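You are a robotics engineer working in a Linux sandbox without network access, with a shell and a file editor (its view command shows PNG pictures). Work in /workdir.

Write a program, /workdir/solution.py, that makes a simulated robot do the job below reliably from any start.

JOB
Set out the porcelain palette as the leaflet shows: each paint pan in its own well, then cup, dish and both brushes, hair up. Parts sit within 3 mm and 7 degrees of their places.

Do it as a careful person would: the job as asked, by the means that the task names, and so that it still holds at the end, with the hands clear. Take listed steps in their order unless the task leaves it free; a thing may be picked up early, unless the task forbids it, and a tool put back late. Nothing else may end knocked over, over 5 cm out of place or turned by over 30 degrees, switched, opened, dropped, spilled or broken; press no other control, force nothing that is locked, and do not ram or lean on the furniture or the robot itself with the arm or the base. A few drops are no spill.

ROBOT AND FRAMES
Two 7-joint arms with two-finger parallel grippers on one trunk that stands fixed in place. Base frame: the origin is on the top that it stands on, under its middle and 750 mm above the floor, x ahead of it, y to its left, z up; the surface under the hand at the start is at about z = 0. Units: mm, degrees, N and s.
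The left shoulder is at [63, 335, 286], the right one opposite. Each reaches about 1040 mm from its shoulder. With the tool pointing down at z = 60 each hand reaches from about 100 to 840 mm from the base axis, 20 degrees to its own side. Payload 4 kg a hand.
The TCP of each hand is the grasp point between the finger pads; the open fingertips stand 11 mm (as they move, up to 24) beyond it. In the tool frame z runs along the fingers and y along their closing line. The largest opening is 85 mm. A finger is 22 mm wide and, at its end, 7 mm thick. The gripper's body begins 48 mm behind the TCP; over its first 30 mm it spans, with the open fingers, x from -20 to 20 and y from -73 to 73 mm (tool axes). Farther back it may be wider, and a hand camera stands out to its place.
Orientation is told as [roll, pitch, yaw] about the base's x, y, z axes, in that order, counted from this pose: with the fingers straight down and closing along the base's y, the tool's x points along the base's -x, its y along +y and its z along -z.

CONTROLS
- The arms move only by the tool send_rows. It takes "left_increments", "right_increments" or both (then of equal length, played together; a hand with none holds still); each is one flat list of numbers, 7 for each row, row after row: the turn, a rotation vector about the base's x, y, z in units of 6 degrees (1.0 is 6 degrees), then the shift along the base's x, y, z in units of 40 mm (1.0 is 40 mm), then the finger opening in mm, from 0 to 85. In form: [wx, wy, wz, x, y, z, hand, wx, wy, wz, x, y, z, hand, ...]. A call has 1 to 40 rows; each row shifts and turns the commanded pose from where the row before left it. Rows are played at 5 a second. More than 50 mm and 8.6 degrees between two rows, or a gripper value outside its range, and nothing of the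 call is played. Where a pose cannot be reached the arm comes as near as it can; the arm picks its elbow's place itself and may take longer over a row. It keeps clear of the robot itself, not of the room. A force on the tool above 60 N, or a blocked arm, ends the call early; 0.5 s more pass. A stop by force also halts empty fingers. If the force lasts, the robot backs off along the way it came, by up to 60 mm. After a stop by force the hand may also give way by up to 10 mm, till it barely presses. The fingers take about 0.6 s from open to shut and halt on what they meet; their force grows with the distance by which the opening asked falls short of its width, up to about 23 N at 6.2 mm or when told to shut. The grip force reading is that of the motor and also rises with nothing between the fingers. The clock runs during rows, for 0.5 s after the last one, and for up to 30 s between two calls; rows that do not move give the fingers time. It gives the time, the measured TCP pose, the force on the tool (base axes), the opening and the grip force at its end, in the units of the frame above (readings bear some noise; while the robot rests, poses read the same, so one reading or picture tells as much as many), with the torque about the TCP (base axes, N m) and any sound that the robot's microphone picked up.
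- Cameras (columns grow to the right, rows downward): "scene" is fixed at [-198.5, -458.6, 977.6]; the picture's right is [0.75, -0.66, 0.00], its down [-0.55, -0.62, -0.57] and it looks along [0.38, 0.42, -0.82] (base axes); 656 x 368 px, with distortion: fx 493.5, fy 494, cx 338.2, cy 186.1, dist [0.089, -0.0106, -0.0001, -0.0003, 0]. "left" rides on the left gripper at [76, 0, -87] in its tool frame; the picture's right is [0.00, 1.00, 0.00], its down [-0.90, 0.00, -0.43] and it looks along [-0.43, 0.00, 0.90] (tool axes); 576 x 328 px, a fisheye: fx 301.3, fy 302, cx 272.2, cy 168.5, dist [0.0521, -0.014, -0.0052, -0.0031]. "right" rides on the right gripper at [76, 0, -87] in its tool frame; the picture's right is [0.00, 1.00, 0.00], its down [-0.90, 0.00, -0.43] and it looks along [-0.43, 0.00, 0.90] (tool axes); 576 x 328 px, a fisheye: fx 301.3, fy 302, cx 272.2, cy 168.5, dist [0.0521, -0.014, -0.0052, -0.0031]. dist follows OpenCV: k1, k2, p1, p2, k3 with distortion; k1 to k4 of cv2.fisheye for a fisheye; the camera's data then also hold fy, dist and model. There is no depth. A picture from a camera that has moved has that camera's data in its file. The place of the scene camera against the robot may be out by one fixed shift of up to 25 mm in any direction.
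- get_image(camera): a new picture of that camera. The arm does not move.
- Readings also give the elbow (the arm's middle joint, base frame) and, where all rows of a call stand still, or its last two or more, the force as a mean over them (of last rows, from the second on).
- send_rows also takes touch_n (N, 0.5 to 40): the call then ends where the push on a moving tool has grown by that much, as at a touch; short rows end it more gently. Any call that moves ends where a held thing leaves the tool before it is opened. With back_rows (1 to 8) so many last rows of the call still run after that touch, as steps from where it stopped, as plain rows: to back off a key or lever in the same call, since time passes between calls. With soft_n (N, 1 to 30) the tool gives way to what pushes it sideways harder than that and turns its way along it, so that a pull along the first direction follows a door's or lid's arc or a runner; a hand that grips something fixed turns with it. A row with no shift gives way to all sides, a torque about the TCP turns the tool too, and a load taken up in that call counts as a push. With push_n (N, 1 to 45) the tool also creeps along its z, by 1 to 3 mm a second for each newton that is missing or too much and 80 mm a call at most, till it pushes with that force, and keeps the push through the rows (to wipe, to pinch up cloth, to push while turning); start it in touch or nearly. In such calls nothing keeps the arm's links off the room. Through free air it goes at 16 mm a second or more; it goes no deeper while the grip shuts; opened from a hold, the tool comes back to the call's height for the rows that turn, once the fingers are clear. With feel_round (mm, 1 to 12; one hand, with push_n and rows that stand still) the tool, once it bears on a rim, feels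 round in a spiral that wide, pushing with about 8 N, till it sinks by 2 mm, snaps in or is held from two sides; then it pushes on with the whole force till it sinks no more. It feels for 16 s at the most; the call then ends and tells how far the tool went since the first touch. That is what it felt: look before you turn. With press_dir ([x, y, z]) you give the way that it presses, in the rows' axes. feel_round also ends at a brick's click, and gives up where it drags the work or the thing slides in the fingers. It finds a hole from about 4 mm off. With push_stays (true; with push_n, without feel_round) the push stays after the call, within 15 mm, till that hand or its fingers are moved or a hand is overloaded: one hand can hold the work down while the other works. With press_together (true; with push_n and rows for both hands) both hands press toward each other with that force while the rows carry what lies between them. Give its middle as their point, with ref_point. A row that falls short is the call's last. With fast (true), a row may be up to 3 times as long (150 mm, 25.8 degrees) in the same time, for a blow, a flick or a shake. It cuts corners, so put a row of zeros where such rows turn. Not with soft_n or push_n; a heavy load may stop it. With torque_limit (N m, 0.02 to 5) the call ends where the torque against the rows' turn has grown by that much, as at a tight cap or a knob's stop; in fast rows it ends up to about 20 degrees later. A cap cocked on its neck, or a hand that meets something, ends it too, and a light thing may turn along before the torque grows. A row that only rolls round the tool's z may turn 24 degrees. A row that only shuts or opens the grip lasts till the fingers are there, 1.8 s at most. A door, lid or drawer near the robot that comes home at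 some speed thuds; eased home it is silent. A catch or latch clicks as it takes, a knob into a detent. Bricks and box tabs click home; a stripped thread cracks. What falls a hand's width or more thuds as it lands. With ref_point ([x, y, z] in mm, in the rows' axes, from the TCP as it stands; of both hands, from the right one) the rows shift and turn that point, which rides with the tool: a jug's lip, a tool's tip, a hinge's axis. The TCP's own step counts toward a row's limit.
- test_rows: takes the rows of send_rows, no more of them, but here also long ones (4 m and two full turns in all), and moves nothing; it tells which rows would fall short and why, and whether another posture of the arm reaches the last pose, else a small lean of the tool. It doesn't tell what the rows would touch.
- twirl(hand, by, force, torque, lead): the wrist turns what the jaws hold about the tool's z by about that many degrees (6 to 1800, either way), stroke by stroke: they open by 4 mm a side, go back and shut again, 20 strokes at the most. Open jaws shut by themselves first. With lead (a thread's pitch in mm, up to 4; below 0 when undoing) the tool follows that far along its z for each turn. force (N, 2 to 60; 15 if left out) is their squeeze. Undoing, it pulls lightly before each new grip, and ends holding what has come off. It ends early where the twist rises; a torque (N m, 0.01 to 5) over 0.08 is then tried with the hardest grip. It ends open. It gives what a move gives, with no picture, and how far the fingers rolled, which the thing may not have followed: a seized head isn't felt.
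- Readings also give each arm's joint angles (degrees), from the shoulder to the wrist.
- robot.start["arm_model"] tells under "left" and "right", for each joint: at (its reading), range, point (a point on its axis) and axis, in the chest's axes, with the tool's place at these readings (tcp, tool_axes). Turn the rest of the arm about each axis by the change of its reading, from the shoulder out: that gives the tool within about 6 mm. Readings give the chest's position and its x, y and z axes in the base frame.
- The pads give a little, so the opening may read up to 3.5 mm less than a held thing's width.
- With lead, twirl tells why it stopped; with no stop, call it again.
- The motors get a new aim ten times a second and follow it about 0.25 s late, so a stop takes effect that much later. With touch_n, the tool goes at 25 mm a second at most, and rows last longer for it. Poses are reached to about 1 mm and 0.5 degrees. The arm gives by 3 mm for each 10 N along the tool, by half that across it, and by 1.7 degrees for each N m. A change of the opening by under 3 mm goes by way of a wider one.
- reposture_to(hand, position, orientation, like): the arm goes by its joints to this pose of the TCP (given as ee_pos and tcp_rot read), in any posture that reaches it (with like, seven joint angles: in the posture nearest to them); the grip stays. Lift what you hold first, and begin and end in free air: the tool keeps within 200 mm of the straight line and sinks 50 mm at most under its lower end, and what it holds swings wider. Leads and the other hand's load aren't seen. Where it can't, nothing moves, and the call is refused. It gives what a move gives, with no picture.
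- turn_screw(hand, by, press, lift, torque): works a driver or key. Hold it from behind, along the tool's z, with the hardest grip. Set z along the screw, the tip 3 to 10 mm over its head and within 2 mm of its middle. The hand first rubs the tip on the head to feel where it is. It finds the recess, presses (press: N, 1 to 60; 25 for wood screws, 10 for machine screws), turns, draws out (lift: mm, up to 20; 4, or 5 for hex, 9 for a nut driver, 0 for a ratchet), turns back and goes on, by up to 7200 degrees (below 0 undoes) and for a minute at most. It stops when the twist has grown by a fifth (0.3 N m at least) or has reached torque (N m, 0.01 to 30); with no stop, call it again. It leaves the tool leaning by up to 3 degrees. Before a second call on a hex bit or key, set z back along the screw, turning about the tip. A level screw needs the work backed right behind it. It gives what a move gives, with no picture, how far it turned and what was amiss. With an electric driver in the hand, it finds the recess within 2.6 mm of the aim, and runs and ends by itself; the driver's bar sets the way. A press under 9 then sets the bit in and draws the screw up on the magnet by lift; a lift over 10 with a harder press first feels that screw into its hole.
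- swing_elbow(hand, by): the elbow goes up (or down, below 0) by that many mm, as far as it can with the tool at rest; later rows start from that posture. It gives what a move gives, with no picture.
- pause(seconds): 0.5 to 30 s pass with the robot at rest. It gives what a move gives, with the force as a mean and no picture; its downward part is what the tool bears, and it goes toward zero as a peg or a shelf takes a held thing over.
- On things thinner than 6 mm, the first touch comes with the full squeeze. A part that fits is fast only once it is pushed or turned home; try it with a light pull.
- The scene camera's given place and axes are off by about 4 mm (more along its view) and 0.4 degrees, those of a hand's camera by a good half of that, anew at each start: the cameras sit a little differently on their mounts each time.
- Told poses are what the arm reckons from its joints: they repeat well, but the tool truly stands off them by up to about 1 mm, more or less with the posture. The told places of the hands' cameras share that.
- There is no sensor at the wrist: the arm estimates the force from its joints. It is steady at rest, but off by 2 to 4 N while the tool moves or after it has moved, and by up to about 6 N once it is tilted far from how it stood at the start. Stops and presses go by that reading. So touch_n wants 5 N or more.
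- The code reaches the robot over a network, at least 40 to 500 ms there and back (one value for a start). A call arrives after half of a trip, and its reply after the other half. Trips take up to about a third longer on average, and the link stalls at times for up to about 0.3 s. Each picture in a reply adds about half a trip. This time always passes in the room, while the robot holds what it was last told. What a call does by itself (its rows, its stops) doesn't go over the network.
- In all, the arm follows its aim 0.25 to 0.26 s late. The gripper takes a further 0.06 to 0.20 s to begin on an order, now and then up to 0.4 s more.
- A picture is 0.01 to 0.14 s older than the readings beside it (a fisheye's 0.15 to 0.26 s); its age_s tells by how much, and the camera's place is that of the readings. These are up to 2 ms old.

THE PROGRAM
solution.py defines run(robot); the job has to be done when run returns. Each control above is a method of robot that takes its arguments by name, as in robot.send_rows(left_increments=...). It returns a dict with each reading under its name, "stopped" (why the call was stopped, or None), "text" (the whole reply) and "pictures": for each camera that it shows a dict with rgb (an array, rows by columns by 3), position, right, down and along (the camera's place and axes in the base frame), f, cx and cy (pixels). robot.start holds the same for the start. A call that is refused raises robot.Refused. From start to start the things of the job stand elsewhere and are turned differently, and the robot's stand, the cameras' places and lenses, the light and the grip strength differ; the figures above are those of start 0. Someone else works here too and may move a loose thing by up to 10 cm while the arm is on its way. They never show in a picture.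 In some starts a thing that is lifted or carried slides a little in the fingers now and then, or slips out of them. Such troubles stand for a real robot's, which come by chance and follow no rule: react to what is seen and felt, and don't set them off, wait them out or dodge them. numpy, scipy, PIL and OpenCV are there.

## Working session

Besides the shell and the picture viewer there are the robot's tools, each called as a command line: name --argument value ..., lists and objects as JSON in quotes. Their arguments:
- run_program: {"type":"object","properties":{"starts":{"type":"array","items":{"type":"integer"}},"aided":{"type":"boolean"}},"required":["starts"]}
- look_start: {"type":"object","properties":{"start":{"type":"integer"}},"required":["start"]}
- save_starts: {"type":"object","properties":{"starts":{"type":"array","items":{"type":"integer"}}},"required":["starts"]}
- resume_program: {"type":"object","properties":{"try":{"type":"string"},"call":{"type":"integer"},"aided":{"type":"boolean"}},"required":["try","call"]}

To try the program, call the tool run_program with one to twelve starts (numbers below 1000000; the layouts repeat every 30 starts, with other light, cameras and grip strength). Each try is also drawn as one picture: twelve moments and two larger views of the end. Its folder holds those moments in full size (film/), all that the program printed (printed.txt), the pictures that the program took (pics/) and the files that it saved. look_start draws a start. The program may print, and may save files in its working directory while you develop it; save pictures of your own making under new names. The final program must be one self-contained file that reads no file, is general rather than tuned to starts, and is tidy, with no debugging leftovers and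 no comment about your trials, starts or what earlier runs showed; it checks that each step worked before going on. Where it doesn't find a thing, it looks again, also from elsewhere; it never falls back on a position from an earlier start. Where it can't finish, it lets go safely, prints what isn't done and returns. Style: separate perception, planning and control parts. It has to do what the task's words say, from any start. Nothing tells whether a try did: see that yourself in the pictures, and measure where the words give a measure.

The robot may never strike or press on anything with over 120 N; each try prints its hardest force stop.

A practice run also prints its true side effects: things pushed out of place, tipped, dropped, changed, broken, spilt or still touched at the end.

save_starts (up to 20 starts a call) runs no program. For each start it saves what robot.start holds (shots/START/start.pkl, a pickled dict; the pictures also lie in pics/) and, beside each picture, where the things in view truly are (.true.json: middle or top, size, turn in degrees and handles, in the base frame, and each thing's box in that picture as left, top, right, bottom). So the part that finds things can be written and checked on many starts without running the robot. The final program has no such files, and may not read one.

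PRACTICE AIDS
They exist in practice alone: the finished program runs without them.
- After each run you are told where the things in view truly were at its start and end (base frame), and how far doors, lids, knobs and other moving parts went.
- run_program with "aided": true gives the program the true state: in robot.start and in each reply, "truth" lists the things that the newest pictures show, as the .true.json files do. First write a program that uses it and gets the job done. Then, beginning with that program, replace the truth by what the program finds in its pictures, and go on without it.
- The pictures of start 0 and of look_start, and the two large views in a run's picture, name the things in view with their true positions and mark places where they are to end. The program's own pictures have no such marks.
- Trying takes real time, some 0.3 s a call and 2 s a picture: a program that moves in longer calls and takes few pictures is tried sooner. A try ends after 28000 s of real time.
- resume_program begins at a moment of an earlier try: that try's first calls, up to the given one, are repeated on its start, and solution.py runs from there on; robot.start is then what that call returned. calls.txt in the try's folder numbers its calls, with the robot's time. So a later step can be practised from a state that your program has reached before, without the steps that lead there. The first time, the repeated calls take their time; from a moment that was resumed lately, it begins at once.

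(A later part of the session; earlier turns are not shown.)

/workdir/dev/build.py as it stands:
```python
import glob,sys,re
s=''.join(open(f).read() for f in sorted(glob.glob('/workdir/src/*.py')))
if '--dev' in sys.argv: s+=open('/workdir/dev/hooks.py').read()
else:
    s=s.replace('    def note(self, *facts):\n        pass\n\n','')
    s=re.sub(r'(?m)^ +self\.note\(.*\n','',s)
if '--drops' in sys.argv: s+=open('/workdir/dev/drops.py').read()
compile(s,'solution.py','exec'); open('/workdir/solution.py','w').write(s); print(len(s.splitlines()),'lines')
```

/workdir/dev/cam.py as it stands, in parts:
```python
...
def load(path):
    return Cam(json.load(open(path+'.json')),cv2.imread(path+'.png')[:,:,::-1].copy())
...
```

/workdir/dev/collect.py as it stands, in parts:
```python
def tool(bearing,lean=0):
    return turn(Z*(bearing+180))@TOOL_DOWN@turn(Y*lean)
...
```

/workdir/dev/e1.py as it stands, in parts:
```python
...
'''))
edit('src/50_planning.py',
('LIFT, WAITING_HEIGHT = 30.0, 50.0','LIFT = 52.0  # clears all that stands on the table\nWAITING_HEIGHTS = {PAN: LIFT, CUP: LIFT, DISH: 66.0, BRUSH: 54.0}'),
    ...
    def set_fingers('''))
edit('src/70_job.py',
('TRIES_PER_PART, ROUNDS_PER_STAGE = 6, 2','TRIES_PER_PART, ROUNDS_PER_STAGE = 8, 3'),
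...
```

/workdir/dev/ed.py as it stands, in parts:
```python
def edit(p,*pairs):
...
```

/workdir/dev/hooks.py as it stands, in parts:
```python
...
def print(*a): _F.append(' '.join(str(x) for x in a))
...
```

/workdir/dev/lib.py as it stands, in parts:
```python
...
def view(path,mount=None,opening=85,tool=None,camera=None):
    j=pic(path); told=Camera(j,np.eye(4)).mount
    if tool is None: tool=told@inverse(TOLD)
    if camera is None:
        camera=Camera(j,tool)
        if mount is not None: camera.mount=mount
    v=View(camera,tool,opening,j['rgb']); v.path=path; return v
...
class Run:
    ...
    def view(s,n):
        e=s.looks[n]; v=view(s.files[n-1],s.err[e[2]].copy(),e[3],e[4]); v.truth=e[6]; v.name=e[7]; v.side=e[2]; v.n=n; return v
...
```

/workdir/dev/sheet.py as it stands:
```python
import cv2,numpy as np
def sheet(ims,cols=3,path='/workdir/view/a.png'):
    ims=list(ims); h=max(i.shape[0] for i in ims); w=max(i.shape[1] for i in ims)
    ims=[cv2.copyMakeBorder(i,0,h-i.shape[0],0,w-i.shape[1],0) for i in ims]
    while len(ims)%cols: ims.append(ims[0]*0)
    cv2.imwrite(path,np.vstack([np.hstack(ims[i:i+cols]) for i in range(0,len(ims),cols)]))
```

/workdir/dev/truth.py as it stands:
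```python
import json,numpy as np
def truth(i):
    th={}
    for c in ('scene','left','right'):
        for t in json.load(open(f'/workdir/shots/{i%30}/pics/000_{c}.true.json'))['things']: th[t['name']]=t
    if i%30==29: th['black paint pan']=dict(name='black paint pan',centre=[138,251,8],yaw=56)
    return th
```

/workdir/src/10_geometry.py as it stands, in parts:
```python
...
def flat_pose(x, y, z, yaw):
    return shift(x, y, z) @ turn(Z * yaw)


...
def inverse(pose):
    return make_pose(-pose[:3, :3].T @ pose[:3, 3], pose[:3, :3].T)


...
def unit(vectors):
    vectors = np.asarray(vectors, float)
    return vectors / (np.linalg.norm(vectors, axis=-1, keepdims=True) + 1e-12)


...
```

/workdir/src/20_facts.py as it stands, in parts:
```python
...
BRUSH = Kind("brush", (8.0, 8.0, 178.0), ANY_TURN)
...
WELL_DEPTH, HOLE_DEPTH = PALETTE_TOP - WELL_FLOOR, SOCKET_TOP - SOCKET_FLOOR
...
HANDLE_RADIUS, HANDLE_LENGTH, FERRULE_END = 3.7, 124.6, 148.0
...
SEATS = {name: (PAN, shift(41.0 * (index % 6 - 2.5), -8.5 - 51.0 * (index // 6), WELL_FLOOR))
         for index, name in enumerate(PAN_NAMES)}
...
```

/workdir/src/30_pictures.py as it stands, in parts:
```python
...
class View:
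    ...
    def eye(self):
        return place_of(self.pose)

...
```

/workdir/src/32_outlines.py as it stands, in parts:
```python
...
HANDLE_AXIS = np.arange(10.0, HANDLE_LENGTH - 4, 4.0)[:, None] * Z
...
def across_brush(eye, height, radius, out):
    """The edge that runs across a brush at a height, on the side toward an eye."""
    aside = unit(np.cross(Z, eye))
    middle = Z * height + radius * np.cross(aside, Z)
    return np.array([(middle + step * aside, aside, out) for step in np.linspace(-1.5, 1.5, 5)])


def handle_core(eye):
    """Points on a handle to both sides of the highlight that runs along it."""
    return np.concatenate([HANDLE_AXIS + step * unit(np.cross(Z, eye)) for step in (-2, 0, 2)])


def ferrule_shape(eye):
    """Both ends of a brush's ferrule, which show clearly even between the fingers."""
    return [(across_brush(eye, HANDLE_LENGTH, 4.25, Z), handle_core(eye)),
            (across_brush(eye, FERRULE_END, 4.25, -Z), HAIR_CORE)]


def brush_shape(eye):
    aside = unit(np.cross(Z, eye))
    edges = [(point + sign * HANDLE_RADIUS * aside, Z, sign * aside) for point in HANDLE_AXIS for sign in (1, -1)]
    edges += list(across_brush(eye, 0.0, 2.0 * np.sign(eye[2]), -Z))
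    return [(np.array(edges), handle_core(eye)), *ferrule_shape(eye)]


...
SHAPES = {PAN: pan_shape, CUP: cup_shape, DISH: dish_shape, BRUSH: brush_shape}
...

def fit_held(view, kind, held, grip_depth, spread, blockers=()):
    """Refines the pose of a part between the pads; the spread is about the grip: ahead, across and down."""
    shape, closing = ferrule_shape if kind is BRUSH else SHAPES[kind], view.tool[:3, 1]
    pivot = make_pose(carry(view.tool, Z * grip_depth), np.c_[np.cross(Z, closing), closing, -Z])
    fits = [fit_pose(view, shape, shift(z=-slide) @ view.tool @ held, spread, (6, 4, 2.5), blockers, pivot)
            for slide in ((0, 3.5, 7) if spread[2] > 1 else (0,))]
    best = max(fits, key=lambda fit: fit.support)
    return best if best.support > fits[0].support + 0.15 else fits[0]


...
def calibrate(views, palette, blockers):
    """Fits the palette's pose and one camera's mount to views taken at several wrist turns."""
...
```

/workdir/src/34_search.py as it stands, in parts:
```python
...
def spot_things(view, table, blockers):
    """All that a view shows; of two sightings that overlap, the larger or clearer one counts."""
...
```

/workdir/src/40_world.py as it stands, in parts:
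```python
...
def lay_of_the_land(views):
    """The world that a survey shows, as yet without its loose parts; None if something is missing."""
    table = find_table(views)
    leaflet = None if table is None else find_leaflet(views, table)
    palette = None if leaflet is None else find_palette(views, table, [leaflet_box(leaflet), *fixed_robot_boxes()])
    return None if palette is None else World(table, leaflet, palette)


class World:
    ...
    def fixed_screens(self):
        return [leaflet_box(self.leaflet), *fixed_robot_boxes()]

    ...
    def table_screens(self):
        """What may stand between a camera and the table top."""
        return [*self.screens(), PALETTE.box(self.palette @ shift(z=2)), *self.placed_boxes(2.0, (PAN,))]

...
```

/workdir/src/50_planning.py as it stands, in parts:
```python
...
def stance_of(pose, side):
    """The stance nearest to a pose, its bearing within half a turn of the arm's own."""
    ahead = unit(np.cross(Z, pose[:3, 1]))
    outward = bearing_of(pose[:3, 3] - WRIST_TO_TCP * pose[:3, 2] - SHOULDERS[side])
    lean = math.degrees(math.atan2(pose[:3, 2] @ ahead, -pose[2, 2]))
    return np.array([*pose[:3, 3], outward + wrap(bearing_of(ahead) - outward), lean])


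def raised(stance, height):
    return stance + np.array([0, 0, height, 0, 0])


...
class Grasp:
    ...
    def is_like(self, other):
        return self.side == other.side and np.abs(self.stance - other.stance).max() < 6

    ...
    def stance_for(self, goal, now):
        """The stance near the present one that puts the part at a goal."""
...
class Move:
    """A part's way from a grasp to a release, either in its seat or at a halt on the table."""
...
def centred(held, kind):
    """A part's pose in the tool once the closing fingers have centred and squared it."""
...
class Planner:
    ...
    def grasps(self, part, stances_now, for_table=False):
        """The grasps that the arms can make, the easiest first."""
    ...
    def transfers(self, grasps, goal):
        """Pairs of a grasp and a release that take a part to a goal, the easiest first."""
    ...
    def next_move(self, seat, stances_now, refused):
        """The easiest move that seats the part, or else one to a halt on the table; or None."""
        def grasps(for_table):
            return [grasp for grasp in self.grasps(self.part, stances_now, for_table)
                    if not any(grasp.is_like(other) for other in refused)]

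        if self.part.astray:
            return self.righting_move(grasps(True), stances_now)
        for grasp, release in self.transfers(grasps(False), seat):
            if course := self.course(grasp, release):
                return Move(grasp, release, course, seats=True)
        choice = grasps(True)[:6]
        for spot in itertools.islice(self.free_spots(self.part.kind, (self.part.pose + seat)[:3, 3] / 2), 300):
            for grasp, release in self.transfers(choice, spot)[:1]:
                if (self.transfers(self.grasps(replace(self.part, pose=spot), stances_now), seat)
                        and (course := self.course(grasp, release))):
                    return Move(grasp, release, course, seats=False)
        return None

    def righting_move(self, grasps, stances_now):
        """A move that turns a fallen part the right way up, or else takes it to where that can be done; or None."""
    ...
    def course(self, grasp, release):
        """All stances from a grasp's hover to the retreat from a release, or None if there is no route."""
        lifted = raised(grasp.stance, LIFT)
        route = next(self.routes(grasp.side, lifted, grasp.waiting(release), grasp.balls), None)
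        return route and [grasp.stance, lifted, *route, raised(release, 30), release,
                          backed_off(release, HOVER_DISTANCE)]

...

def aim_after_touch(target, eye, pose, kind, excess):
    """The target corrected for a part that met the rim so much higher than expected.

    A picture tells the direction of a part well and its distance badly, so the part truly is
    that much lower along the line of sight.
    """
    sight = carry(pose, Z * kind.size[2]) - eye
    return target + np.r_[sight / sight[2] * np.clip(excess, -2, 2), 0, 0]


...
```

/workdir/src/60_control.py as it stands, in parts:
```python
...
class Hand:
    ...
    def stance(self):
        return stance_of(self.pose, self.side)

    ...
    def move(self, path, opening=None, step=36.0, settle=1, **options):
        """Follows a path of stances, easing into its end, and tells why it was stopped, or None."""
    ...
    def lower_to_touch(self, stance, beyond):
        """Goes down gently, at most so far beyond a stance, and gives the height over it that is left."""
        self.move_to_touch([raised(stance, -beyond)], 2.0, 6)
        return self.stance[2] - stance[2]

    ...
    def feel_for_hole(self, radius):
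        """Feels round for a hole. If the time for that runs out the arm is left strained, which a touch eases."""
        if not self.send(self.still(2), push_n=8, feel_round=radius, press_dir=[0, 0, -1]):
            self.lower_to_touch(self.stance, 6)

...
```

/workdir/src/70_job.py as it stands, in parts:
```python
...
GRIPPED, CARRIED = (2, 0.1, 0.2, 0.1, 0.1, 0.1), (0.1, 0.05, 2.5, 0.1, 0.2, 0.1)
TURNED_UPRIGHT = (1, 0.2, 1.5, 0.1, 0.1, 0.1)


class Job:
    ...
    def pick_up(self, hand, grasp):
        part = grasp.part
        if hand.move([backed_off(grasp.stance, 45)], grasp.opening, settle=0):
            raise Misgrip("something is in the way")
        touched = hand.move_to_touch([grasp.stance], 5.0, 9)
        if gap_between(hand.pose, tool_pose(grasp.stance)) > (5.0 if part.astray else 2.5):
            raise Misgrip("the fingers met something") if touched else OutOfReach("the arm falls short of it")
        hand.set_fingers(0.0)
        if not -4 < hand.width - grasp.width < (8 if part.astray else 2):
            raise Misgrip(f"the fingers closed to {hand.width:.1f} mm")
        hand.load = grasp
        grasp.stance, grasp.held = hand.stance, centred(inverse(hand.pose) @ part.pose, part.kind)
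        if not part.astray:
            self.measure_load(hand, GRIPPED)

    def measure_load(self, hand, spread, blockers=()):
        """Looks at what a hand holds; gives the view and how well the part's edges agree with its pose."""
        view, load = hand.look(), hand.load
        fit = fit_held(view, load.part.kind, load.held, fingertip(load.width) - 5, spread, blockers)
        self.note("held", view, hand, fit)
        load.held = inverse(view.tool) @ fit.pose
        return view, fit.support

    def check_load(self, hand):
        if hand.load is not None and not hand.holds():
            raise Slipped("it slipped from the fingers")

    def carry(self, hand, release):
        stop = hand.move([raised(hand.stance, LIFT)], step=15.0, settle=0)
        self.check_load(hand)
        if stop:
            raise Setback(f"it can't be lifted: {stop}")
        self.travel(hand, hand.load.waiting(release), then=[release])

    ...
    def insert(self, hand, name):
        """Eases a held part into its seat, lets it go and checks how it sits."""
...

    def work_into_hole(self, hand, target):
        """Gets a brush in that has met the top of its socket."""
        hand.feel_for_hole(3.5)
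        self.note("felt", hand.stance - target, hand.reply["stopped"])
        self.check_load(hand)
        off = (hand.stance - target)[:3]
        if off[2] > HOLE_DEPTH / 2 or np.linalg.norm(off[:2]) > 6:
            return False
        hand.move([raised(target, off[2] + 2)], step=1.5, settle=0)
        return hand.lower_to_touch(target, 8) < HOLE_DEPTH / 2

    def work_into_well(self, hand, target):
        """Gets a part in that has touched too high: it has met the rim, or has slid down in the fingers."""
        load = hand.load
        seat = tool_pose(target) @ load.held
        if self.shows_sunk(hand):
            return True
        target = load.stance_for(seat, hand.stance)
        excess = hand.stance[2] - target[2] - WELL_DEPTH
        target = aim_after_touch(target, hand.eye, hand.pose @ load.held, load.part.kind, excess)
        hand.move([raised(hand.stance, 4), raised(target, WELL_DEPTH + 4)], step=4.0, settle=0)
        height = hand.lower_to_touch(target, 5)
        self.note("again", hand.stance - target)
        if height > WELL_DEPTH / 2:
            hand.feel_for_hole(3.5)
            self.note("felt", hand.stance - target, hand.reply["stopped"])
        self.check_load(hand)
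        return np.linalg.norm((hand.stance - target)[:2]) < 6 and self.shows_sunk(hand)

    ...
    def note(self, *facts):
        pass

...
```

```bash
cd /workdir && cat src/40_world.py src/30_pictures.py
```

```text
# ----------------------------------------------------------------------------
# Perception: what is known about the table
# ----------------------------------------------------------------------------

CLOSE_VIEW = 300.0
SEATED_SUPPORT = {PAN: 0.45, CUP: 0.38, DISH: 0.55, BRUSH: 0.4}  # the share of its edges that a seated part shows
SEATED_WITHIN = {PAN: 1.2, CUP: 2.2, DISH: 2.2, BRUSH: 2.2}  # how far from its seat they may put it


@dataclass(eq=False)
class Part:
    """A loose part that has been seen. Pans have no name of their own: their colours decide."""
    kind: Kind
    pose: np.ndarray
    name: str
    seen_from: float
    trust: int = 0
    misfits: np.ndarray = 0.0
    astray: bool = False  # it doesn't stand on the table as it should, and its pose is rough

    def middle(self):
        return carry(self.pose, Z * self.kind.size[2] / 2)


def lay_of_the_land(views):
    """The world that a survey shows, as yet without its loose parts; None if something is missing."""
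    table = find_table(views)
    leaflet = None if table is None else find_leaflet(views, table)
    palette = None if leaflet is None else find_palette(views, table, [leaflet_box(leaflet), *fixed_robot_boxes()])
    return None if palette is None else World(table, leaflet, palette)


class World:
    def __init__(self, table, leaflet, palette):
        behind_leaflet = leaflet[0, 3] + LEAFLET_DEPTH
        self.table = (table[0], np.array([max(table[1][0], behind_leaflet), table[1][1]]))
        self.leaflet, self.palette = leaflet, palette
        self.rest = None
        self.parts = []
        self.hints = []  # places at which something unknown, faintly like a pan, has shown
        self.placed = []
        self.doubted = set()  # names of parts that were put into their seats but aren't seen there

    def seat(self, name):
        return self.palette @ SEATS[name][1]

    def placed_boxes(self, margin, kinds=(PAN, CUP, DISH, BRUSH)):
        return [SEATS[name][0].box(self.seat(name), margin) for name in self.placed if SEATS[name][0] in kinds]

    def fixed_screens(self):
        return [leaflet_box(self.leaflet), *fixed_robot_boxes()]

    def screens(self):
        """What may stand between a camera and the palette."""
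        return [*self.fixed_screens(), *socket_boxes(self.palette), *self.placed_boxes(2.0, (CUP, DISH, BRUSH))]

    def table_screens(self):
        """What may stand between a camera and the table top."""
        return [*self.screens(), PALETTE.box(self.palette @ shift(z=2)), *self.placed_boxes(2.0, (PAN,))]

    def sight_palette(self, view, blockers=()):
        """The palette's pose as a view shows it, or None if it isn't near where it was."""
        shape, blockers = partial(palette_shape, self.placed), [*self.screens(), *blockers]
        near, far = (fit_pose(view, shape, self.palette, (off, off, 0.5, 0.08, 0.08, off / 3), reaches, blockers)
                     for off, reaches in ((1.2, (5, 3, 2)), (8.0, (16, 10, 5, 3, 2))))
        fit = far if far.agreeing > 1.15 * near.agreeing + 5 else near
        if fit.support < 0.5 and fit.in_view > 20:
            return None
        if fit.agreeing > 60:
            self.palette = levelled(fit.pose)
        return fit.pose

    def search_palette(self, views):
        """Looks for the palette anywhere in some views, and tells whether it was found."""
        guess = find_palette(views, self.table, self.fixed_screens())
        if guess is None:
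            return False
        fits = [fit_pose(view, partial(palette_shape, self.placed), guess @ turn(Z * angle),
                         (8, 8, 0.3, 0.05, 0.05, 3), (12, 8, 5, 3, 2), self.fixed_screens())
                for view in views for angle in (0, 180)]
        fit = max(fits, key=lambda fit: fit.agreeing)
        if fit.support > 0.55:
            self.palette = levelled(fit.pose)
        return fit.support > 0.55

    def seating(self, view, name):
        """Whether a view shows a part in its seat; None if it doesn't show that clearly."""
        kind, seat = SEATS[name]
        others = [SEATS[other][0].box(self.seat(other), 1.0) for other in self.placed if other != name]
        blockers = [*self.fixed_screens(), *socket_boxes(self.palette), PALETTE.box(self.palette), *others]
        palette = self.sight_palette(view, [kind.box(self.seat(name), 2.0)])
        if palette is None:
            return None
        seat = palette @ seat
        spread = (1.5, 1.5, 1.0, 2, 2, 0.01) if kind is BRUSH else (2, 2, 0.2, 0.2, 0.2, 3)
        reach = np.clip(750 / gap_between(view.pose, seat), 2.5, 6)
        fit = fit_pose(view, SHAPES[kind], seat, spread, (reach, reach / 2 + 1, 2), blockers)
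        if fit.in_view < 22:
            return None
        if fit.support <= SEATED_SUPPORT[kind] or gap_between(fit.pose, seat) > SEATED_WITHIN[kind]:
            return False
        if kind is PAN and is_unpainted(np.median(view.colours(carry(seat, PAINT_CORE)), 0), name, view.table_colour()):
            return None
        return True

    def sight_brush(self, view, name):
        """The pose of a brush in its hole, where it may have tipped against the rim; None if the palette has gone."""
        palette = self.sight_palette(view, [BRUSH.box(self.seat(name), 2.0)])
        if palette is None:
            return None
        seat, blockers = palette @ SEATS[name][1], socket_boxes(palette)
        fits = [fit_pose(view, brush_shape, tipped(seat, place_of(seat), view.tool[:3, 1] * angle),
                         (0.5, 0.5, 0.2, 1.5, 1.5, 0.01), (10, 6, 4, 2.5), blockers) for angle in (0, -2.2, 2.2)]
        return max(fits, key=lambda fit: fit.agreeing).pose

    def sight_stray(self, views, name, around, reach):
        """The pose of a fallen part near a place; None if none shows, or it stands there as it should."""
        (_, right), (far, left) = self.table
        low, high = np.maximum(around[:2] - reach, (-60, right + 20)), np.minimum(around[:2] + reach, (far, left - 20))
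        if not views or (high - low).min() < 30:
            return None
        kind, sought = SEATS[name][0], self.part_named(name)
        known = [*self.screens(), *self.placed_boxes(1.5)]
        known += [part.kind.box(part.pose, 3) for part in self.parts if part is not sought]
        known += [REST.box(self.rest, 3)] if self.rest is not None and kind is not BRUSH else []
        maps = [StrayMap(view, name, low, high, PALETTE.box(self.palette), known) for view in views]
        pose = fit_stray(maps, kind)
        least = 0.25
        if sought is not None and not sought.astray:
            near = gap_between(sought.pose, pose) < max(kind.size) + 10
            least = max(least, share_explained(maps, kind, sought.pose) + 0.3) if near else np.inf
        return pose if share_explained(maps, kind, pose) > least else None

    def add_stray(self, name, pose):
        kind = SEATS[name][0]
        self.forget(self.part_named(name))
        self.parts.append(Part(kind, pose, None if kind is PAN else name, seen_from=0.0, trust=3,
                               misfits=2.0 * (np.array(PAN_NAMES) != name), astray=True))

    def take_in(self, view):
        """Brings the parts up to date with a view, and gives those that it shows."""
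        screens, shown = self.table_screens(), []
        for sighting in spot_things(view, self.table, screens):
            if not sighting.faint or any(part.kind is PAN and gap_between(part.pose, sighting.pose) < 5
                                         and part not in shown for part in self.parts):
                shown.append(self.register(sighting))
            else:
                self.hints.append(place_of(sighting.pose))
        for part in self.parts:
            others = [other.kind.box(other.pose) for other in self.parts if other is not part]
            if (part not in shown and gap_between(view.pose, part.pose) < CLOSE_VIEW
                    and view.slant(part.middle()) < 42 and shows_whole(view, part.kind, part.pose, screens + others)):
                part.trust -= 1
        self.parts = [part for part in self.parts if part.trust > 0]
        self.locate_rest()
        known = [part.kind.box(part.pose, 12) for part in self.parts]
        known += [] if self.rest is None else [REST.box(self.rest, 10)]
        self.hints = [hint for hint in self.hints if not any(box.contains(hint) for box in known)]
        return shown

    def register(self, sighting):
        alike = [part for part in self.parts
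                 if (part.kind, part.name) == (sighting.kind, sighting.name) and not part.astray]
        part = min(alike, key=lambda part: gap_between(part.pose, sighting.pose), default=None)
        if part is None or gap_between(part.pose, sighting.pose) > (40 if part.kind is BRUSH else 15):
            part = Part(sighting.kind, sighting.pose, sighting.name, sighting.distance)
            self.parts.append(part)
        if sighting.distance < max(part.seen_from, CLOSE_VIEW):
            part.pose, part.seen_from = sighting.pose, sighting.distance
        if sighting.kind is PAN:
            part.misfits = part.misfits + sighting.misfits
        part.trust = min(part.trust + 1, 3)
        return part

    def locate_rest(self):
        """The rest lies under the brushes, the red one on its right half."""
        middles = []
        for name, aside in zip(BRUSH_NAMES, (25, -25)):
            brush = self.part_named(name)
            if brush is not None and not brush.astray and abs(brush.pose[2, 3] - AXIS_ON_REST) < 2:
                hair = brush.pose[:3, 2]
                middle = carry(brush.pose, Z * REST_MIDDLE) + np.cross(Z, hair) * aside
                middles.append((brush.seen_from, flat_pose(*middle[:2], 0, bearing_of(hair))))
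        if middles:
            self.rest = min(middles, key=lambda middle: middle[0])[1]

    def part_named(self, name):
        if name not in PAN_NAMES:
            return max((part for part in self.parts if part.name == name),
                       key=lambda part: (part.trust, -part.seen_from), default=None)
        wanted = [pan for pan in PAN_NAMES if pan not in self.placed or pan == name]
        pans = [part for part in self.parts if part.kind is PAN]
        costs = np.full((len(wanted), len(pans) + len(wanted)), 3.0)
        for column, pan in enumerate(pans):
            misfits = pan.misfits - pan.misfits.min()
            costs[:, column] = misfits[[PAN_NAMES.index(other) for other in wanted]] - 0.3 * pan.trust
        column = linear_sum_assignment(costs)[1][wanted.index(name)]
        return pans[column] if column < len(pans) else None

    def forget(self, part):
        self.parts = [other for other in self.parts if other is not part]

    def mark_placed(self, name, part):
        self.parts = [other for other in self.parts if other is not part and other.name != name]
        self.placed.append(name)
        self.doubted.discard(name)

    def forget_doubles(self):
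        """Drops the sightings that are left over once each name has its part."""
        named = [self.part_named(name) for name in SEATS if name not in self.placed]
        self.parts = [part for part in self.parts if part in named]

    def missing(self):
        return [name for name in SEATS if name not in self.placed and self.part_named(name) is None]

    def obstacles(self, apart_from, margin):
        """Everything that a hand has to keep clear of, with a margin round the leaflet and the robot."""
        (_, right), (far, left) = self.table
        level = np.eye(4)
        boxes = [Box(level, (-500, -2000, -100), (2000, 2000, 0)),
                 Box(level, (far - 5, -2000, 0), (2000, 2000, 2000)),
                 Box(level, (-500, -2000, 0), (2000, right + 5, 2000)),
                 Box(level, (-500, left + 100, 0), (2000, 2000, 2000)),
                 *(box.grown(margin) for box in self.fixed_screens()),
                 PALETTE.box(self.palette), *socket_boxes(self.palette), *self.placed_boxes(1.0)]
        boxes += [part.kind.box(part.pose, 1.5) for part in self.parts if part is not apart_from]
        boxes += [SEATS[name][0].box(self.seat(name), 5) for name in self.doubted]
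        if self.rest is not None:
            length, width, height = REST.size
            boxes.append(Box(self.rest, (-length / 2, -width / 2, 0), (length / 2, width / 2, REST_PLATE)))
            boxes += [Box(self.rest, (sign * 44, -width / 2, 0), (sign * length / 2, width / 2, height))
                      for sign in (1, -1)]
        return boxes


# ----------------------------------------------------------------------------
# Perception: pictures and colours
# ----------------------------------------------------------------------------

OVEREXPOSED = 240.0


class Camera:
    """A hand's fisheye camera: its lens, and its mount as a pose in the tool's frame."""

    def __init__(self, picture, tool):
        self.size = np.array(picture["rgb"].shape[1::-1])
        self.focal = np.array([picture["f"], picture["fy"]], float)
        self.middle = np.array([picture["cx"], picture["cy"]], float)
        self.bend = np.r_[np.asarray(picture["dist"], float)[::-1], 1.0]
        axes = np.array([picture[key] for key in ("right", "down", "along")], float).T
        self.mount = inverse(tool) @ make_pose(picture["position"], Rotation.from_matrix(axes).as_matrix())

    def pixels(self, points):
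        """The pixels of points given in the camera's frame."""
        radius = np.hypot(points[..., 0], points[..., 1]) + 1e-9
        angle = np.arctan2(radius, points[..., 2])
        capped = np.minimum(angle, 1.2)
        scale = angle * np.polyval(self.bend, capped * capped) / radius
        return self.middle + self.focal * points[..., :2] * scale[..., None]


class View:
    """What a camera has before it with the tool at a pose; without a picture, a view in prospect."""

    def __init__(self, camera, tool, opening, rgb=None):
        self.camera, self.tool = camera, tool
        self.fingers = finger_boxes(tool, opening)
        self.rgb = None if rgb is None else np.asarray(rgb, np.float32)

    @property
    def pose(self):
        return self.tool @ self.camera.mount

    @property
    def eye(self):
        return place_of(self.pose)

    def project(self, points):
        return self.camera.pixels(carry(inverse(self.pose), points))

    def sample(self, pixels):
        grid = np.asarray(pixels, np.float32).reshape(-1, pixels.shape[-2], 2)
        colours = cv2.remap(self.rgb, grid, None, cv2.INTER_LINEAR, borderMode=cv2.BORDER_REPLICATE)
        return colours.reshape(pixels.shape[:-1] + (3,))

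    def colours(self, points):
        return self.sample(self.project(points))

    def frames(self, points):
        pixels = self.project(points)
        return ((pixels > 4) & (pixels < self.camera.size - 5)).all(-1)

    def sees(self, points, blockers=()):
        seen, eye = self.frames(points), self.eye
        for box in [*self.fingers, *blockers]:
            seen[seen] = ~box.hides(eye, points[seen])
        return seen

    def table_colour(self, points=None):
        """The table's colour in this view, near some points or anywhere."""
        colours = self.rgb[::4, ::4] if points is None else self.colours(points)[self.frames(points)]
        bare = colours[is_table(colours)]
        return np.median(bare, 0) if len(bare) else np.array(TABLE_RGB, float)

    def slant(self, point):
        """The angle between the vertical and the line of sight to a point."""
        return angle_between(self.eye - point, Z)


def is_table(rgb):
    red, green, blue = np.moveaxis(rgb, -1, 0)
    return (red > 1.15 * green) & (red < 2.3 * green) & (np.abs(green - blue) < 0.55 * (red - green))


def is_white(rgb):
    red, green, blue = np.moveaxis(rgb, -1, 0)
    return (green > 0.86 * red) & (green > 120) & (blue > 0.75 * green) & (red > 0.86 * blue)


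def is_wood(rgb):
    red, green, blue = np.moveaxis(rgb, -1, 0)
    return (red >= green) & (green - blue > 0.55 * (red - green)) & (blue < 0.85 * green)


def is_brownish(rgb):
    return (rgb[..., 0] > rgb[..., 1]) & (rgb[..., 2] < 0.9 * rgb[..., 1])


def is_bluish(rgb):
    return rgb[..., 2] > 1.03 * rgb[..., 0]


def is_pale(rgb):
    return (rgb[..., 1] > 0.92 * rgb[..., 0]) & (rgb[..., 1] > 0.92 * rgb[..., 2])


def is_scarlet(rgb):
    red, green, blue = np.moveaxis(rgb, -1, 0)
    return (red > 1.85 * green) & (red > 1.85 * blue) & (red > 70)


def is_black(rgb):
    return (rgb.max(-1) < 135) & (rgb[..., 0] < 1.35 * rgb[..., 1] + 6)


def light_on(table):
    """The factors by which the light that gives the table that colour tints other things."""
    cast = np.asarray(table, float) / TABLE_RGB
    return np.sqrt(cast * cast[0])


def unlikeness(rgb, colour):
    """How much colours differ from a given one, shade counting for less than hue."""
    ratio = np.log(rgb + 12) - np.log(np.minimum(colour, 255) + 12)
    shade = ratio.mean(-1, keepdims=True)
    return (((ratio - shade) / 0.1) ** 2).sum(-1) + (shade[..., 0] / 0.35) ** 2


def unlikeness_to_white(rgb, table):
    return np.min([unlikeness(rgb, light_on(table) * shade) for shade in (SHELL_RGB, SHADED_SHELL_RGB)], 0)


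def is_unpainted(rgb, name, table):
    """Whether a colour is that of bare porcelain rather than of a pan's paint."""
    white = unlikeness_to_white(rgb, table)
    return white < 2.5 and unlikeness(rgb, light_on(table) * COLOURS[name]) > white + 3


def paint_misfits(colour, table):
    """How badly a colour fits each paint, given the table's colour in the same light.

    Each paint is tried under a range of brightness and glare; overexposed channels count as equal.
    """
    gamma = 2.2
    cast = np.asarray(table, float) / TABLE_RGB
    light = (cast[0] * np.sqrt(cast / cast[1])) ** gamma
    paints = (np.array(list(PAINTS.values())) / 255.0) ** gamma
    brightness = np.linspace(-1, 1, 21)[:, None]
    glare = np.r_[0, np.geomspace(0.004, 1.2, 24)]
    linear = paints[:, None, None, :] * np.exp(brightness)[..., None] + glare[:, None]
    expected = np.minimum(255 * (light * linear) ** (1 / gamma), OVEREXPOSED)
    misfit = (((expected - np.minimum(colour, OVEREXPOSED)) / 7) ** 2).sum(-1)
    misfit = (misfit + (brightness / 0.18) ** 2 + glare / 0.07).min((1, 2))
    return np.log1p((misfit - misfit.min()) / (4 + misfit.min()))
```

```bash
cd /workdir/dev && python3 tmp.py 2>&1 | tail -14; cat pics.py; grep -l "0 0 true-est\| 0 0$" ../runs/*/log.txt | head -40
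```

```text
037_start133 cal [ 188.52 -161.8     0.  ] 177.02 [-0.42  0.95  2.49  0.31  0.08 -0.13] [0.97 0.98 0.99 0.96]
  brush [ 208.82 -446.08    4.  ] butt row exp/seen (np.float64(95.77828262017645), np.float64(91.34730130434036))
  hole by cal [  85.98 -208.03   46.  ] aim view [  86.66 -206.83   45.88] free fit [  86.73 -206.76   46.07] butt [  39.05 -208.98   89.38] (np.float64(95.77828262017628), np.float64(91.15226252377033))
037_start133 cal [ 188.52 -161.8     0.  ] 177.02 [-0.42  0.95  2.49  0.31  0.08 -0.13] [0.97 0.98 0.99 0.96]
  brush [ 209.42 -442.91    4.  ] butt row exp/seen (np.float64(104.14228962235902), np.float64(100.35048598051071))
  hole by cal [  85.98 -208.03   46.  ] aim view [  86.57 -206.76   46.14] free fit [  86.57 -206.67   46.46] butt [  44.04 -206.9    96.54] (np.float64(104.14228962235912), np.float64(100.34653037786484))
032_start103 cal [ 189.88 -160.62    0.  ] 177.25 [ 0.47  1.5   0.63  0.1   0.03 -0.06] [0.8  0.93 0.94 0.72]
  brush [ 209.29 -442.87    4.  ] butt row exp/seen (np.float64(105.17500607560798), np.float64(101.71147918701172))
  hole by cal [  87.52 -207.26   46.  ] aim view [  87.46 -207.57   46.07] free fit [  87.39 -207.34   46.32] butt [  46.   -205.67   96.11] (np.float64(105.17500607560808), np.float64(101.9137974306941))
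025_start43 cal [ 189.3 -161.3    0. ] 176.95 [-0.26 -2.75  3.02  0.03  0.17  0.01] [0.97 0.92 0.95 0.88]
  brush [ 208.87 -444.68    4.  ] butt row exp/seen (np.float64(107.60241711622467), np.float64(105.53040289878845))
  hole by cal [  86.7 -207.4   46. ] aim view [  86.68 -207.93   46.49] free fit [  86.69 -207.95   46.32] butt [  43.81 -207.27   96.23] (np.float64(107.6024171162246), np.float64(106.15398100018501))
# pics.py RUN_startN first count [cols] [scale]: sheet of the program's pictures with their call numbers
from lib import *
d='/workdir/runs/'+sys.argv[1]
fs=[f for f in sorted(glob.glob(d+'/pics/*.png'),key=lambda f:int(f.split('/')[-1].split('_')[0])) if '/000_' not in f]
g=[l.split()[0] for l in open(d+'/calls.txt') if 'get_image' in l][-len(fs):]
if len(sys.argv)==2:
    for i,f in enumerate(fs): v=view(f); print(i,g[i],f.split('_')[-1][0],stance_of(v.tool,'left' if 'left' in f else 'right').round().astype(int).tolist(),end=' | ')
    sys.exit()
idx=[int(a) for a in sys.argv[2].split(',')]; cols=int(sys.argv[3]) if len(sys.argv)>3 else 3; sc=float(sys.argv[4]) if len(sys.argv)>4 else 0.8
tiles=[]
for i in idx:
    f=fs[i]; v=view(f); im=draw(v); cv2.putText(im,f"{i} call {g[i]} {f.split('_')[-1][0]} {stance_of(v.tool,'left' if 'left' in f else 'right').round().astype(int).tolist()}",(5,18),0,0.6,(0,255,255),2); tiles.append(im)
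tiles+=[tiles[0]*0]*(-len(tiles)%cols)
cv2.imwrite('/workdir/view/a.png',cv2.resize(np.vstack([np.hstack(tiles[i:i+cols]) for i in range(0,len(tiles),cols)]),None,fx=sc,fy=sc,interpolation=cv2.INTER_AREA))
../runs/012_start12/log.txt
../runs/012_start6/log.txt
../runs/013_start36/log.txt
../runs/014_start66/log.txt
../runs/015_start72/log.txt
../runs/015_start73/log.txt
../runs/023_start96/log.txt
../runs/025_start42/log.txt
../runs/025_start43/log.txt
../runs/033_start59/log.txt
```

```bash
cd /workdir/dev && python3 pics.py 037_start133 90,91,92,93,94,95 3 1 | tail -8
```

```text
(no output)
```

View /workdir/view/a.png

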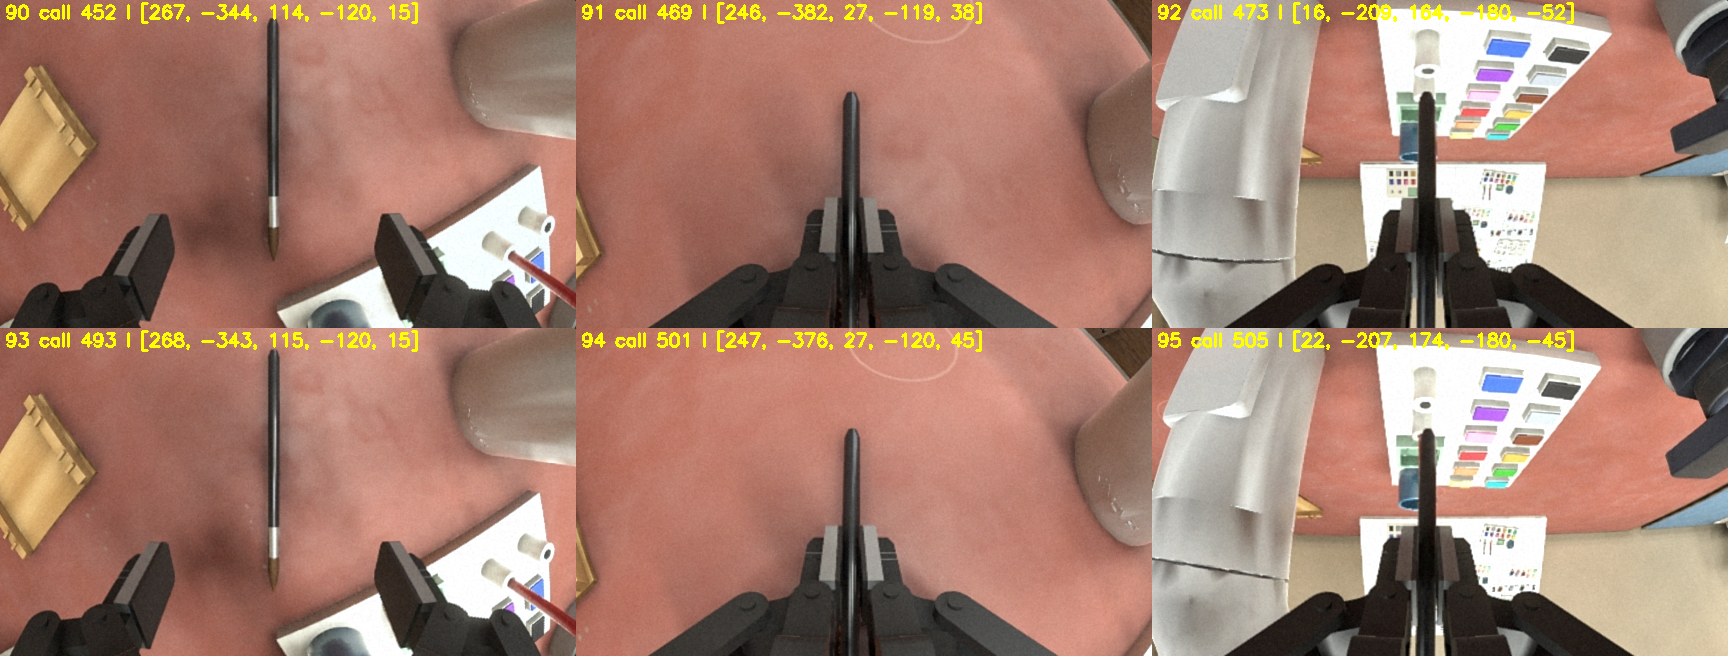

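```bash
cd /workdir && cat dev/ed.py && python3 - <<'EOF'
import sys; sys.path.insert(0,'dev')
from ed import edit
edit('src/32_outlines.py',
('''def brush_shape(eye):
    aside = unit(np.cross(Z, eye))
    edges = [(point + sign * HANDLE_RADIUS * aside, Z, sign * aside) for point in HANDLE_AXIS for sign in (1, -1)]
    edges += list(across_brush(eye, 0.0, 2.0 * np.sign(eye[2]), -Z))
    return [(np.array(edges), handle_core(eye)), *ferrule_shape(eye)]
''','''def butt_shape(eye):
    return [(across_brush(eye, 0.0, 2.0 * np.sign(eye[2]), -Z), handle_core(eye))]


def brush_shape(eye):
    aside = unit(np.cross(Z, eye))
    edges = [(point + sign * HANDLE_RADIUS * aside, Z, sign * aside) for point in HANDLE_AXIS for sign in (1, -1)]
    return [(np.array(edges), handle_core(eye)), *butt_shape(eye), *ferrule_shape(eye)]
'''),
('''def fit_held(view, kind, held, grip_depth, spread, blockers=()):
    """Refines the pose of a part between the pads; the spread is about the grip: ahead, across and down."""
    shape, closing = ferrule_shape if kind is BRUSH else SHAPES[kind], view.tool[:3, 1]
''','''def shows_butt(kind, held):
    """Whether a held part is a brush with its butt, not its ferrule, on the camera's side of the fingers."""
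    return kind is BRUSH and held[0, 2] < 0


def fit_held(view, kind, held, grip_depth, spread, blockers=()):
    """Refines the pose of a part between the pads; the spread is about the grip: ahead, across and down."""
    shape = butt_shape if shows_butt(kind, held) else ferrule_shape if kind is BRUSH else SHAPES[kind]
    closing = view.tool[:3, 1]
'''))
edit('src/50_planning.py',
('''        def grasps(for_table):
            return [grasp for grasp in self.grasps(self.part, stances_now, for_table)
                    if not any(grasp.is_like(other) for other in refused)]

        if self.part.astray:
            return self.righting_move(grasps(True), stances_now)
        for grasp, release in self.transfers(grasps(False), seat):
            if course := self.course(grasp, release):
                return Move(grasp, release, course, seats=True)
        choice = grasps(True)[:6]
''','''        def grasps(part, for_table=False):
            return [grasp for grasp in self.grasps(part, stances_now, for_table)
                    if not any(grasp.is_like(other) for other in refused)]

        if self.part.astray:
            return self.righting_move(grasps(self.part, True), stances_now)
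        for grasp, release in self.transfers(grasps(self.part), seat):
            if course := self.course(grasp, release):
                return Move(grasp, release, course, seats=True)
        choice = grasps(self.part, True)[:6]
'''),
('''                if (self.transfers(self.grasps(replace(self.part, pose=spot), stances_now), seat)
''','''                if (self.transfers(grasps(replace(self.part, pose=spot)), seat)
'''),
('''def aim_after_touch(target, eye, pose, kind, excess):
''','''def aim_after_touch(target, sight, excess):
'''),
('''    sight = carry(pose, Z * kind.size[2]) - eye
    return target''','''    return target'''))
edit('src/70_job.py',
('''TURNED_UPRIGHT = (1, 0.2, 1.5, 0.1, 0.1, 0.1)
''','''GRIPPED_BUTT_AHEAD, TURNED_UPRIGHT = (1, 0.1, 2.5, 0.1, 0.1, 0.1), (1, 0.2, 1.5, 0.1, 0.1, 0.1)
'''),
('''            self.measure_load(hand, GRIPPED)
''','''            self.measure_load(hand, GRIPPED_BUTT_AHEAD if shows_butt(part.kind, grasp.held) else GRIPPED)
'''),
('''    def work_into_hole(self, hand, target):
        """Gets a brush in that has met the top of its socket."""
        hand.feel_for_hole(3.5)
''','''    def lower_anew(self, hand, target, depth, sighted):
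        """Lifts a part off a rim and lowers it again, aimed by the height of the touch; gives the new target.

        The part's pose is known from the line of sight to the point on it that is sighted.
        """
        sight = carry(hand.pose @ hand.load.held, sighted) - hand.eye
        target = aim_after_touch(target, sight, hand.stance[2] - target[2] - depth)
        hand.move([raised(hand.stance, 4), raised(target, depth + 4)], step=4.0, settle=0)
        hand.lower_to_touch(target, 5)
        self.check_load(hand)
        self.note("again", hand.stance - target)
        return target

    def work_into_hole(self, hand, target):
        """Gets a brush in that has met the top of its socket."""
        if shows_butt(BRUSH, hand.load.held):
            target = self.lower_anew(hand, target, HOLE_DEPTH, 0 * Z)
            if hand.stance[2] - target[2] < HOLE_DEPTH / 2:
                return True
        hand.feel_for_hole(3.5)
'''),
('''        target = load.stance_for(seat, hand.stance)
        excess = hand.stance[2] - target[2] - WELL_DEPTH
        target = aim_after_touch(target, hand.eye, hand.pose @ load.held, load.part.kind, excess)
        hand.move([raised(hand.stance, 4), raised(target, WELL_DEPTH + 4)], step=4.0, settle=0)
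        height = hand.lower_to_touch(target, 5)
        self.note("again", hand.stance - target)
        if height > WELL_DEPTH / 2:
''','''        target = self.lower_anew(hand, load.stance_for(seat, hand.stance), WELL_DEPTH, Z * load.part.kind.size[2])
        if hand.stance[2] - target[2] > WELL_DEPTH / 2:
'''))
EOF
python3 dev/build.py --dev
cat > dev/t_butt.py <<'EOF'
from lib import *
def fl(d): return [f for f in sorted(glob.glob(f'/workdir/runs/{d}/pics/*.png'),key=lambda f:int(f.split('/')[-1].split('_')[0])) if '/000_' not in f]
def show(tag,v,held,spread):
    fit=fit_held(v,BRUSH,held,19,spread); d=(fit.pose-v.tool@held)[:3,3]; ahead=np.cross(Z,v.tool[:3,1])
    print('  ',tag,shows_butt(BRUSH,held),'ahead %.2f up %.2f'%(d@ahead,d[2]),fit.agreeing,fit.in_view); return inverse(v.tool)@fit.pose
for d,gi,ai in (('037_start133',91,92),('037_start133',94,95),('032_start103',93,94),('025_start43',108,109)):
    fs=fl(d); sv=[view(f) for f in fs[:10]]; W=lay_of_the_land(sv)
    cal=[f for f in fs[10:22] if 'left' in f][:4]; vs=[view(f) for f in cal]
    c=calibrate(vs,flat_pose(189,-160,0,177),W.fixed_screens()); W.palette=c.palette; W.placed=list(SEATS)[:15]
    v0=view(fs[gi-1],c.mount); s=[s for s in spot_things(v0,W.table,W.table_screens()) if s.name=='black brush'][0]
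    g=view(fs[gi],c.mount,8); held=centred(inverse(g.tool)@s.pose,BRUSH); print(d)
    h=show('gripped',g,held,GRIPPED_BUTT_AHEAD); show('aim',view(fs[ai],c.mount,8),h,TURNED_UPRIGHT)
for d in ('012_start12','012_start6','013_start36','014_start66','015_start72','015_start73','023_start96','025_start42','025_start43','033_start59'):
    r=Run(d); h=None
    for e in r.log:
        if e[0] in('gripped','over seat') and e[2]=='brush' and shows_butt(BRUSH,e[3]):
            v=r.view(e[1]); t=next((t for t in v.truth or () if t['name']==v.name or all(w in t['name'] for w in v.name.split())),None)
            if e[0]=='gripped':
                print(d,v.name,stance_of(v.tool,v.side).round())
                if t: dd=np.array(t['centre'])-carry(v.tool@e[3],Z*89); print('   truth-prior ahead %.2f up %.2f'%(dd@np.cross(Z,v.tool[:3,1]),dd[2]))
                h=show('gripped',v,e[3],GRIPPED_BUTT_AHEAD)
            else: show('aim',v,h,TURNED_UPRIGHT)
EOF
cd dev && python3 t_butt.py
```

```text
def edit(p,*pairs):
    p='/workdir/'+p; s=open(p).read()
    for a,b in pairs:
        if isinstance(a,tuple):
            i=s.index(a[0]); j=s.index(a[1],i) if a[1] else len(s); s=s[:i]+b+s[j:]
        else:
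            assert s.count(a)==1,(p,a,s.count(a)); s=s.replace(a,b)
    open(p,'w').write(s)
2534 lines
037_start133
   gripped True ahead 0.54 up 1.76 4 5
   aim True ahead 0.11 up -7.44 5 5
037_start133
   gripped True ahead 0.30 up 1.22 4 5
   aim True ahead 0.76 up -9.33 5 5
032_start103
   gripped True ahead 0.27 up 1.07 5 5
   aim True ahead -0.07 up 0.26 5 5
025_start43
   gripped True ahead 0.00 up 0.01 5 5
   aim True ahead -0.11 up 0.40 5 5
012_start12 black brush [ 256. -132.   26. -180.   45.]
   gripped True ahead -0.01 up -0.05 5 5
   aim True ahead -0.11 up 0.41 5 5
012_start6 black brush [ 241. -185.   37. -154.   30.]
   gripped True ahead -0.06 up -0.14 5 5
   aim True ahead -0.00 up 0.02 5 5
013_start36 black brush [ 242. -184.   36. -152.   30.]
   truth-prior ahead 0.28 up -0.00
   gripped True ahead -0.17 up -0.44 5 5
014_start66 black brush [ 242. -186.   37. -153.   30.]
   truth-prior ahead 0.09 up 0.00
   gripped True ahead 0.16 up 0.39 5 5
   aim True ahead 0.01 up -0.06 5 5
015_start72 black brush [ 194. -180.   26. -179.   45.]
   gripped True ahead 0.05 up 0.22 5 5
   aim True ahead -0.06 up 0.22 5 5
015_start73 red brush [ 245. -380.   28. -121.   30.]
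   truth-prior ahead 0.28 up 1.00
   gripped True ahead 0.29 up 0.68 5 5
   aim True ahead -0.01 up 0.03 5 5
015_start73 black brush [ 248. -378.   26. -120.   45.]
   gripped True ahead 0.11 up 0.43 5 5
   aim True ahead -0.04 up 0.16 5 5
023_start96 black brush [ 241. -183.   38. -154.   30.]
   gripped True ahead 0.02 up 0.05 5 5
   aim True ahead -0.02 up 0.11 5 5
025_start42 black brush [ 193. -180.   27. -180.   45.]
   gripped True ahead -0.01 up -0.02 5 5
   aim True ahead -0.07 up 0.23 5 5
025_start43 red brush [ 245. -381.   27. -120.   30.]
   truth-prior ahead 0.87 up 1.00
   gripped True ahead 0.29 up 0.63 5 5
   aim True ahead 0.01 up -0.08 5 5
025_start43 black brush [ 249. -378.   26. -121.   45.]
   gripped True ahead 0.12 up 0.46 5 5
   aim True ahead -0.11 up 0.39 5 5
033_start59 black brush [ 337.  308.   27. -117.   30.]
   gripped True ahead -0.07 up -0.16 5 5
   aim True ahead -0.00 up 0.01 5 5
```

```bash
cd /workdir/dev && python3 - <<'EOF'
from lib import *
def fl(d): return [f for f in sorted(glob.glob(f'/workdir/runs/{d}/pics/*.png'),key=lambda f:int(f.split('/')[-1].split('_')[0])) if '/000_' not in f]
T=[]
for d,gi,ai in (('037_start133',91,92),('037_start133',94,95),('032_start103',93,94),('025_start43',108,109)):
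    fs=fl(d); im=cv2.imread(fs[ai])[20:170,235:315]; T.append(cv2.resize(im,None,fx=4,fy=4,interpolation=cv2.INTER_CUBIC))
cv2.imwrite('/workdir/view/a.png',np.hstack(T))
EOF
```

```text
(no output)
```

View /workdir/view/a.png

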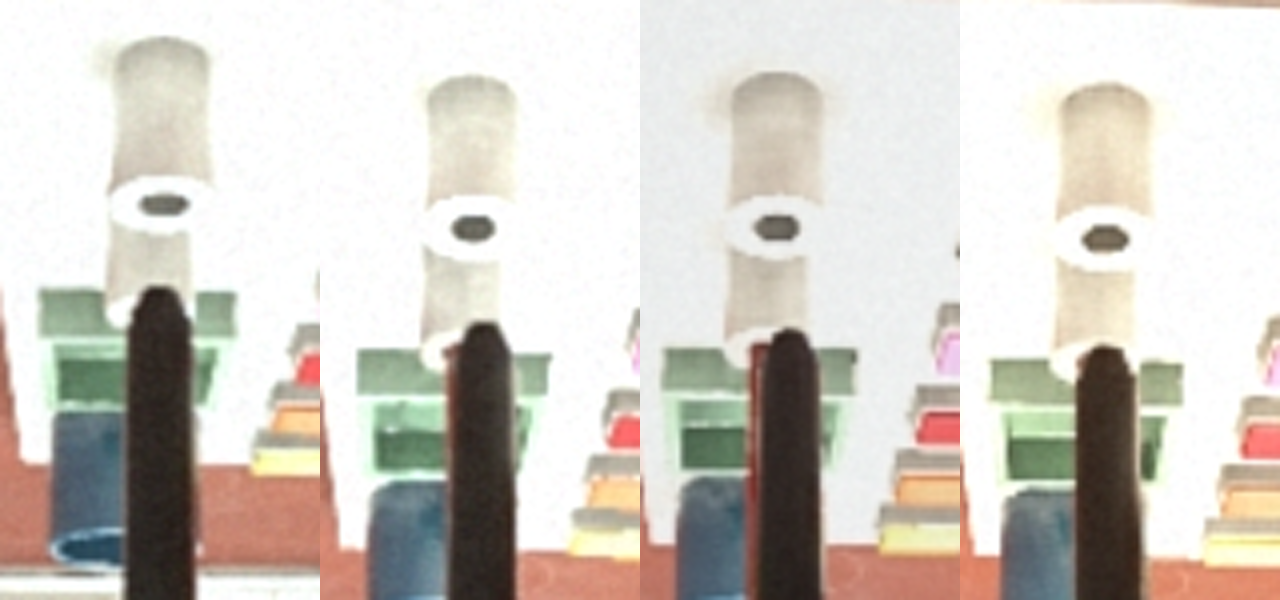

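```bash
cd /workdir && python3 - <<'EOF'
import sys; sys.path.insert(0,'dev')
from ed import edit
edit('src/32_outlines.py',
('''            for slide in ((0, 3.5, 7) if spread[2] > 1 else (0,))]
''','''            for slide in ((0, 3.5, 7) if spread[2] > 1 and shape is not butt_shape else (0,))]
'''))
EOF
python3 dev/build.py --dev; cd dev && python3 t_butt.py | head -12; sed -n 455,480p ../runs/037_start133/calls.txt | cut -c1-150; python3 t_mc.py 60 2>&1 | tail -8
```

```text
2534 lines
037_start133
   gripped True ahead 0.54 up 1.76 4 5
   aim True ahead 0.01 up -0.03 4 5
037_start133
   gripped True ahead 0.30 up 1.22 4 5
   aim True ahead 0.02 up -0.08 3 5
032_start103
   gripped True ahead 0.27 up 1.07 5 5
   aim True ahead -0.07 up 0.26 5 5
025_start43
   gripped True ahead 0.00 up 0.01 5 5
   aim True ahead -0.11 up 0.40 5 5
455 815.1 s test_rows
456 815.2 s test_rows
457 820.6 s send_rows
458 820.8 s test_rows
459 820.9 s test_rows
460 821.0 s test_rows
461 821.3 s test_rows
462 821.4 s test_rows
463 821.6 s test_rows
464 821.8 s test_rows
465 827.2 s send_rows
466 828.3 s send_rows
467 830.9 s send_rows
468 832.5 s send_rows
469 832.6 s get_image
470 834.3 s send_rows
471 834.5 s test_rows
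472 843.1 s send_rows
473 843.2 s get_image
474 845.3 s send_rows
475 846.5 s send_rows
476 848.2 s send_rows
477 865.4 s send_rows
478 866.7 s send_rows
479 868.3 s send_rows
480 868.5 s test_rows
Still running in the background as job /tmp/bash_jobs.1000/439ba86453ee (pid 12952).
```

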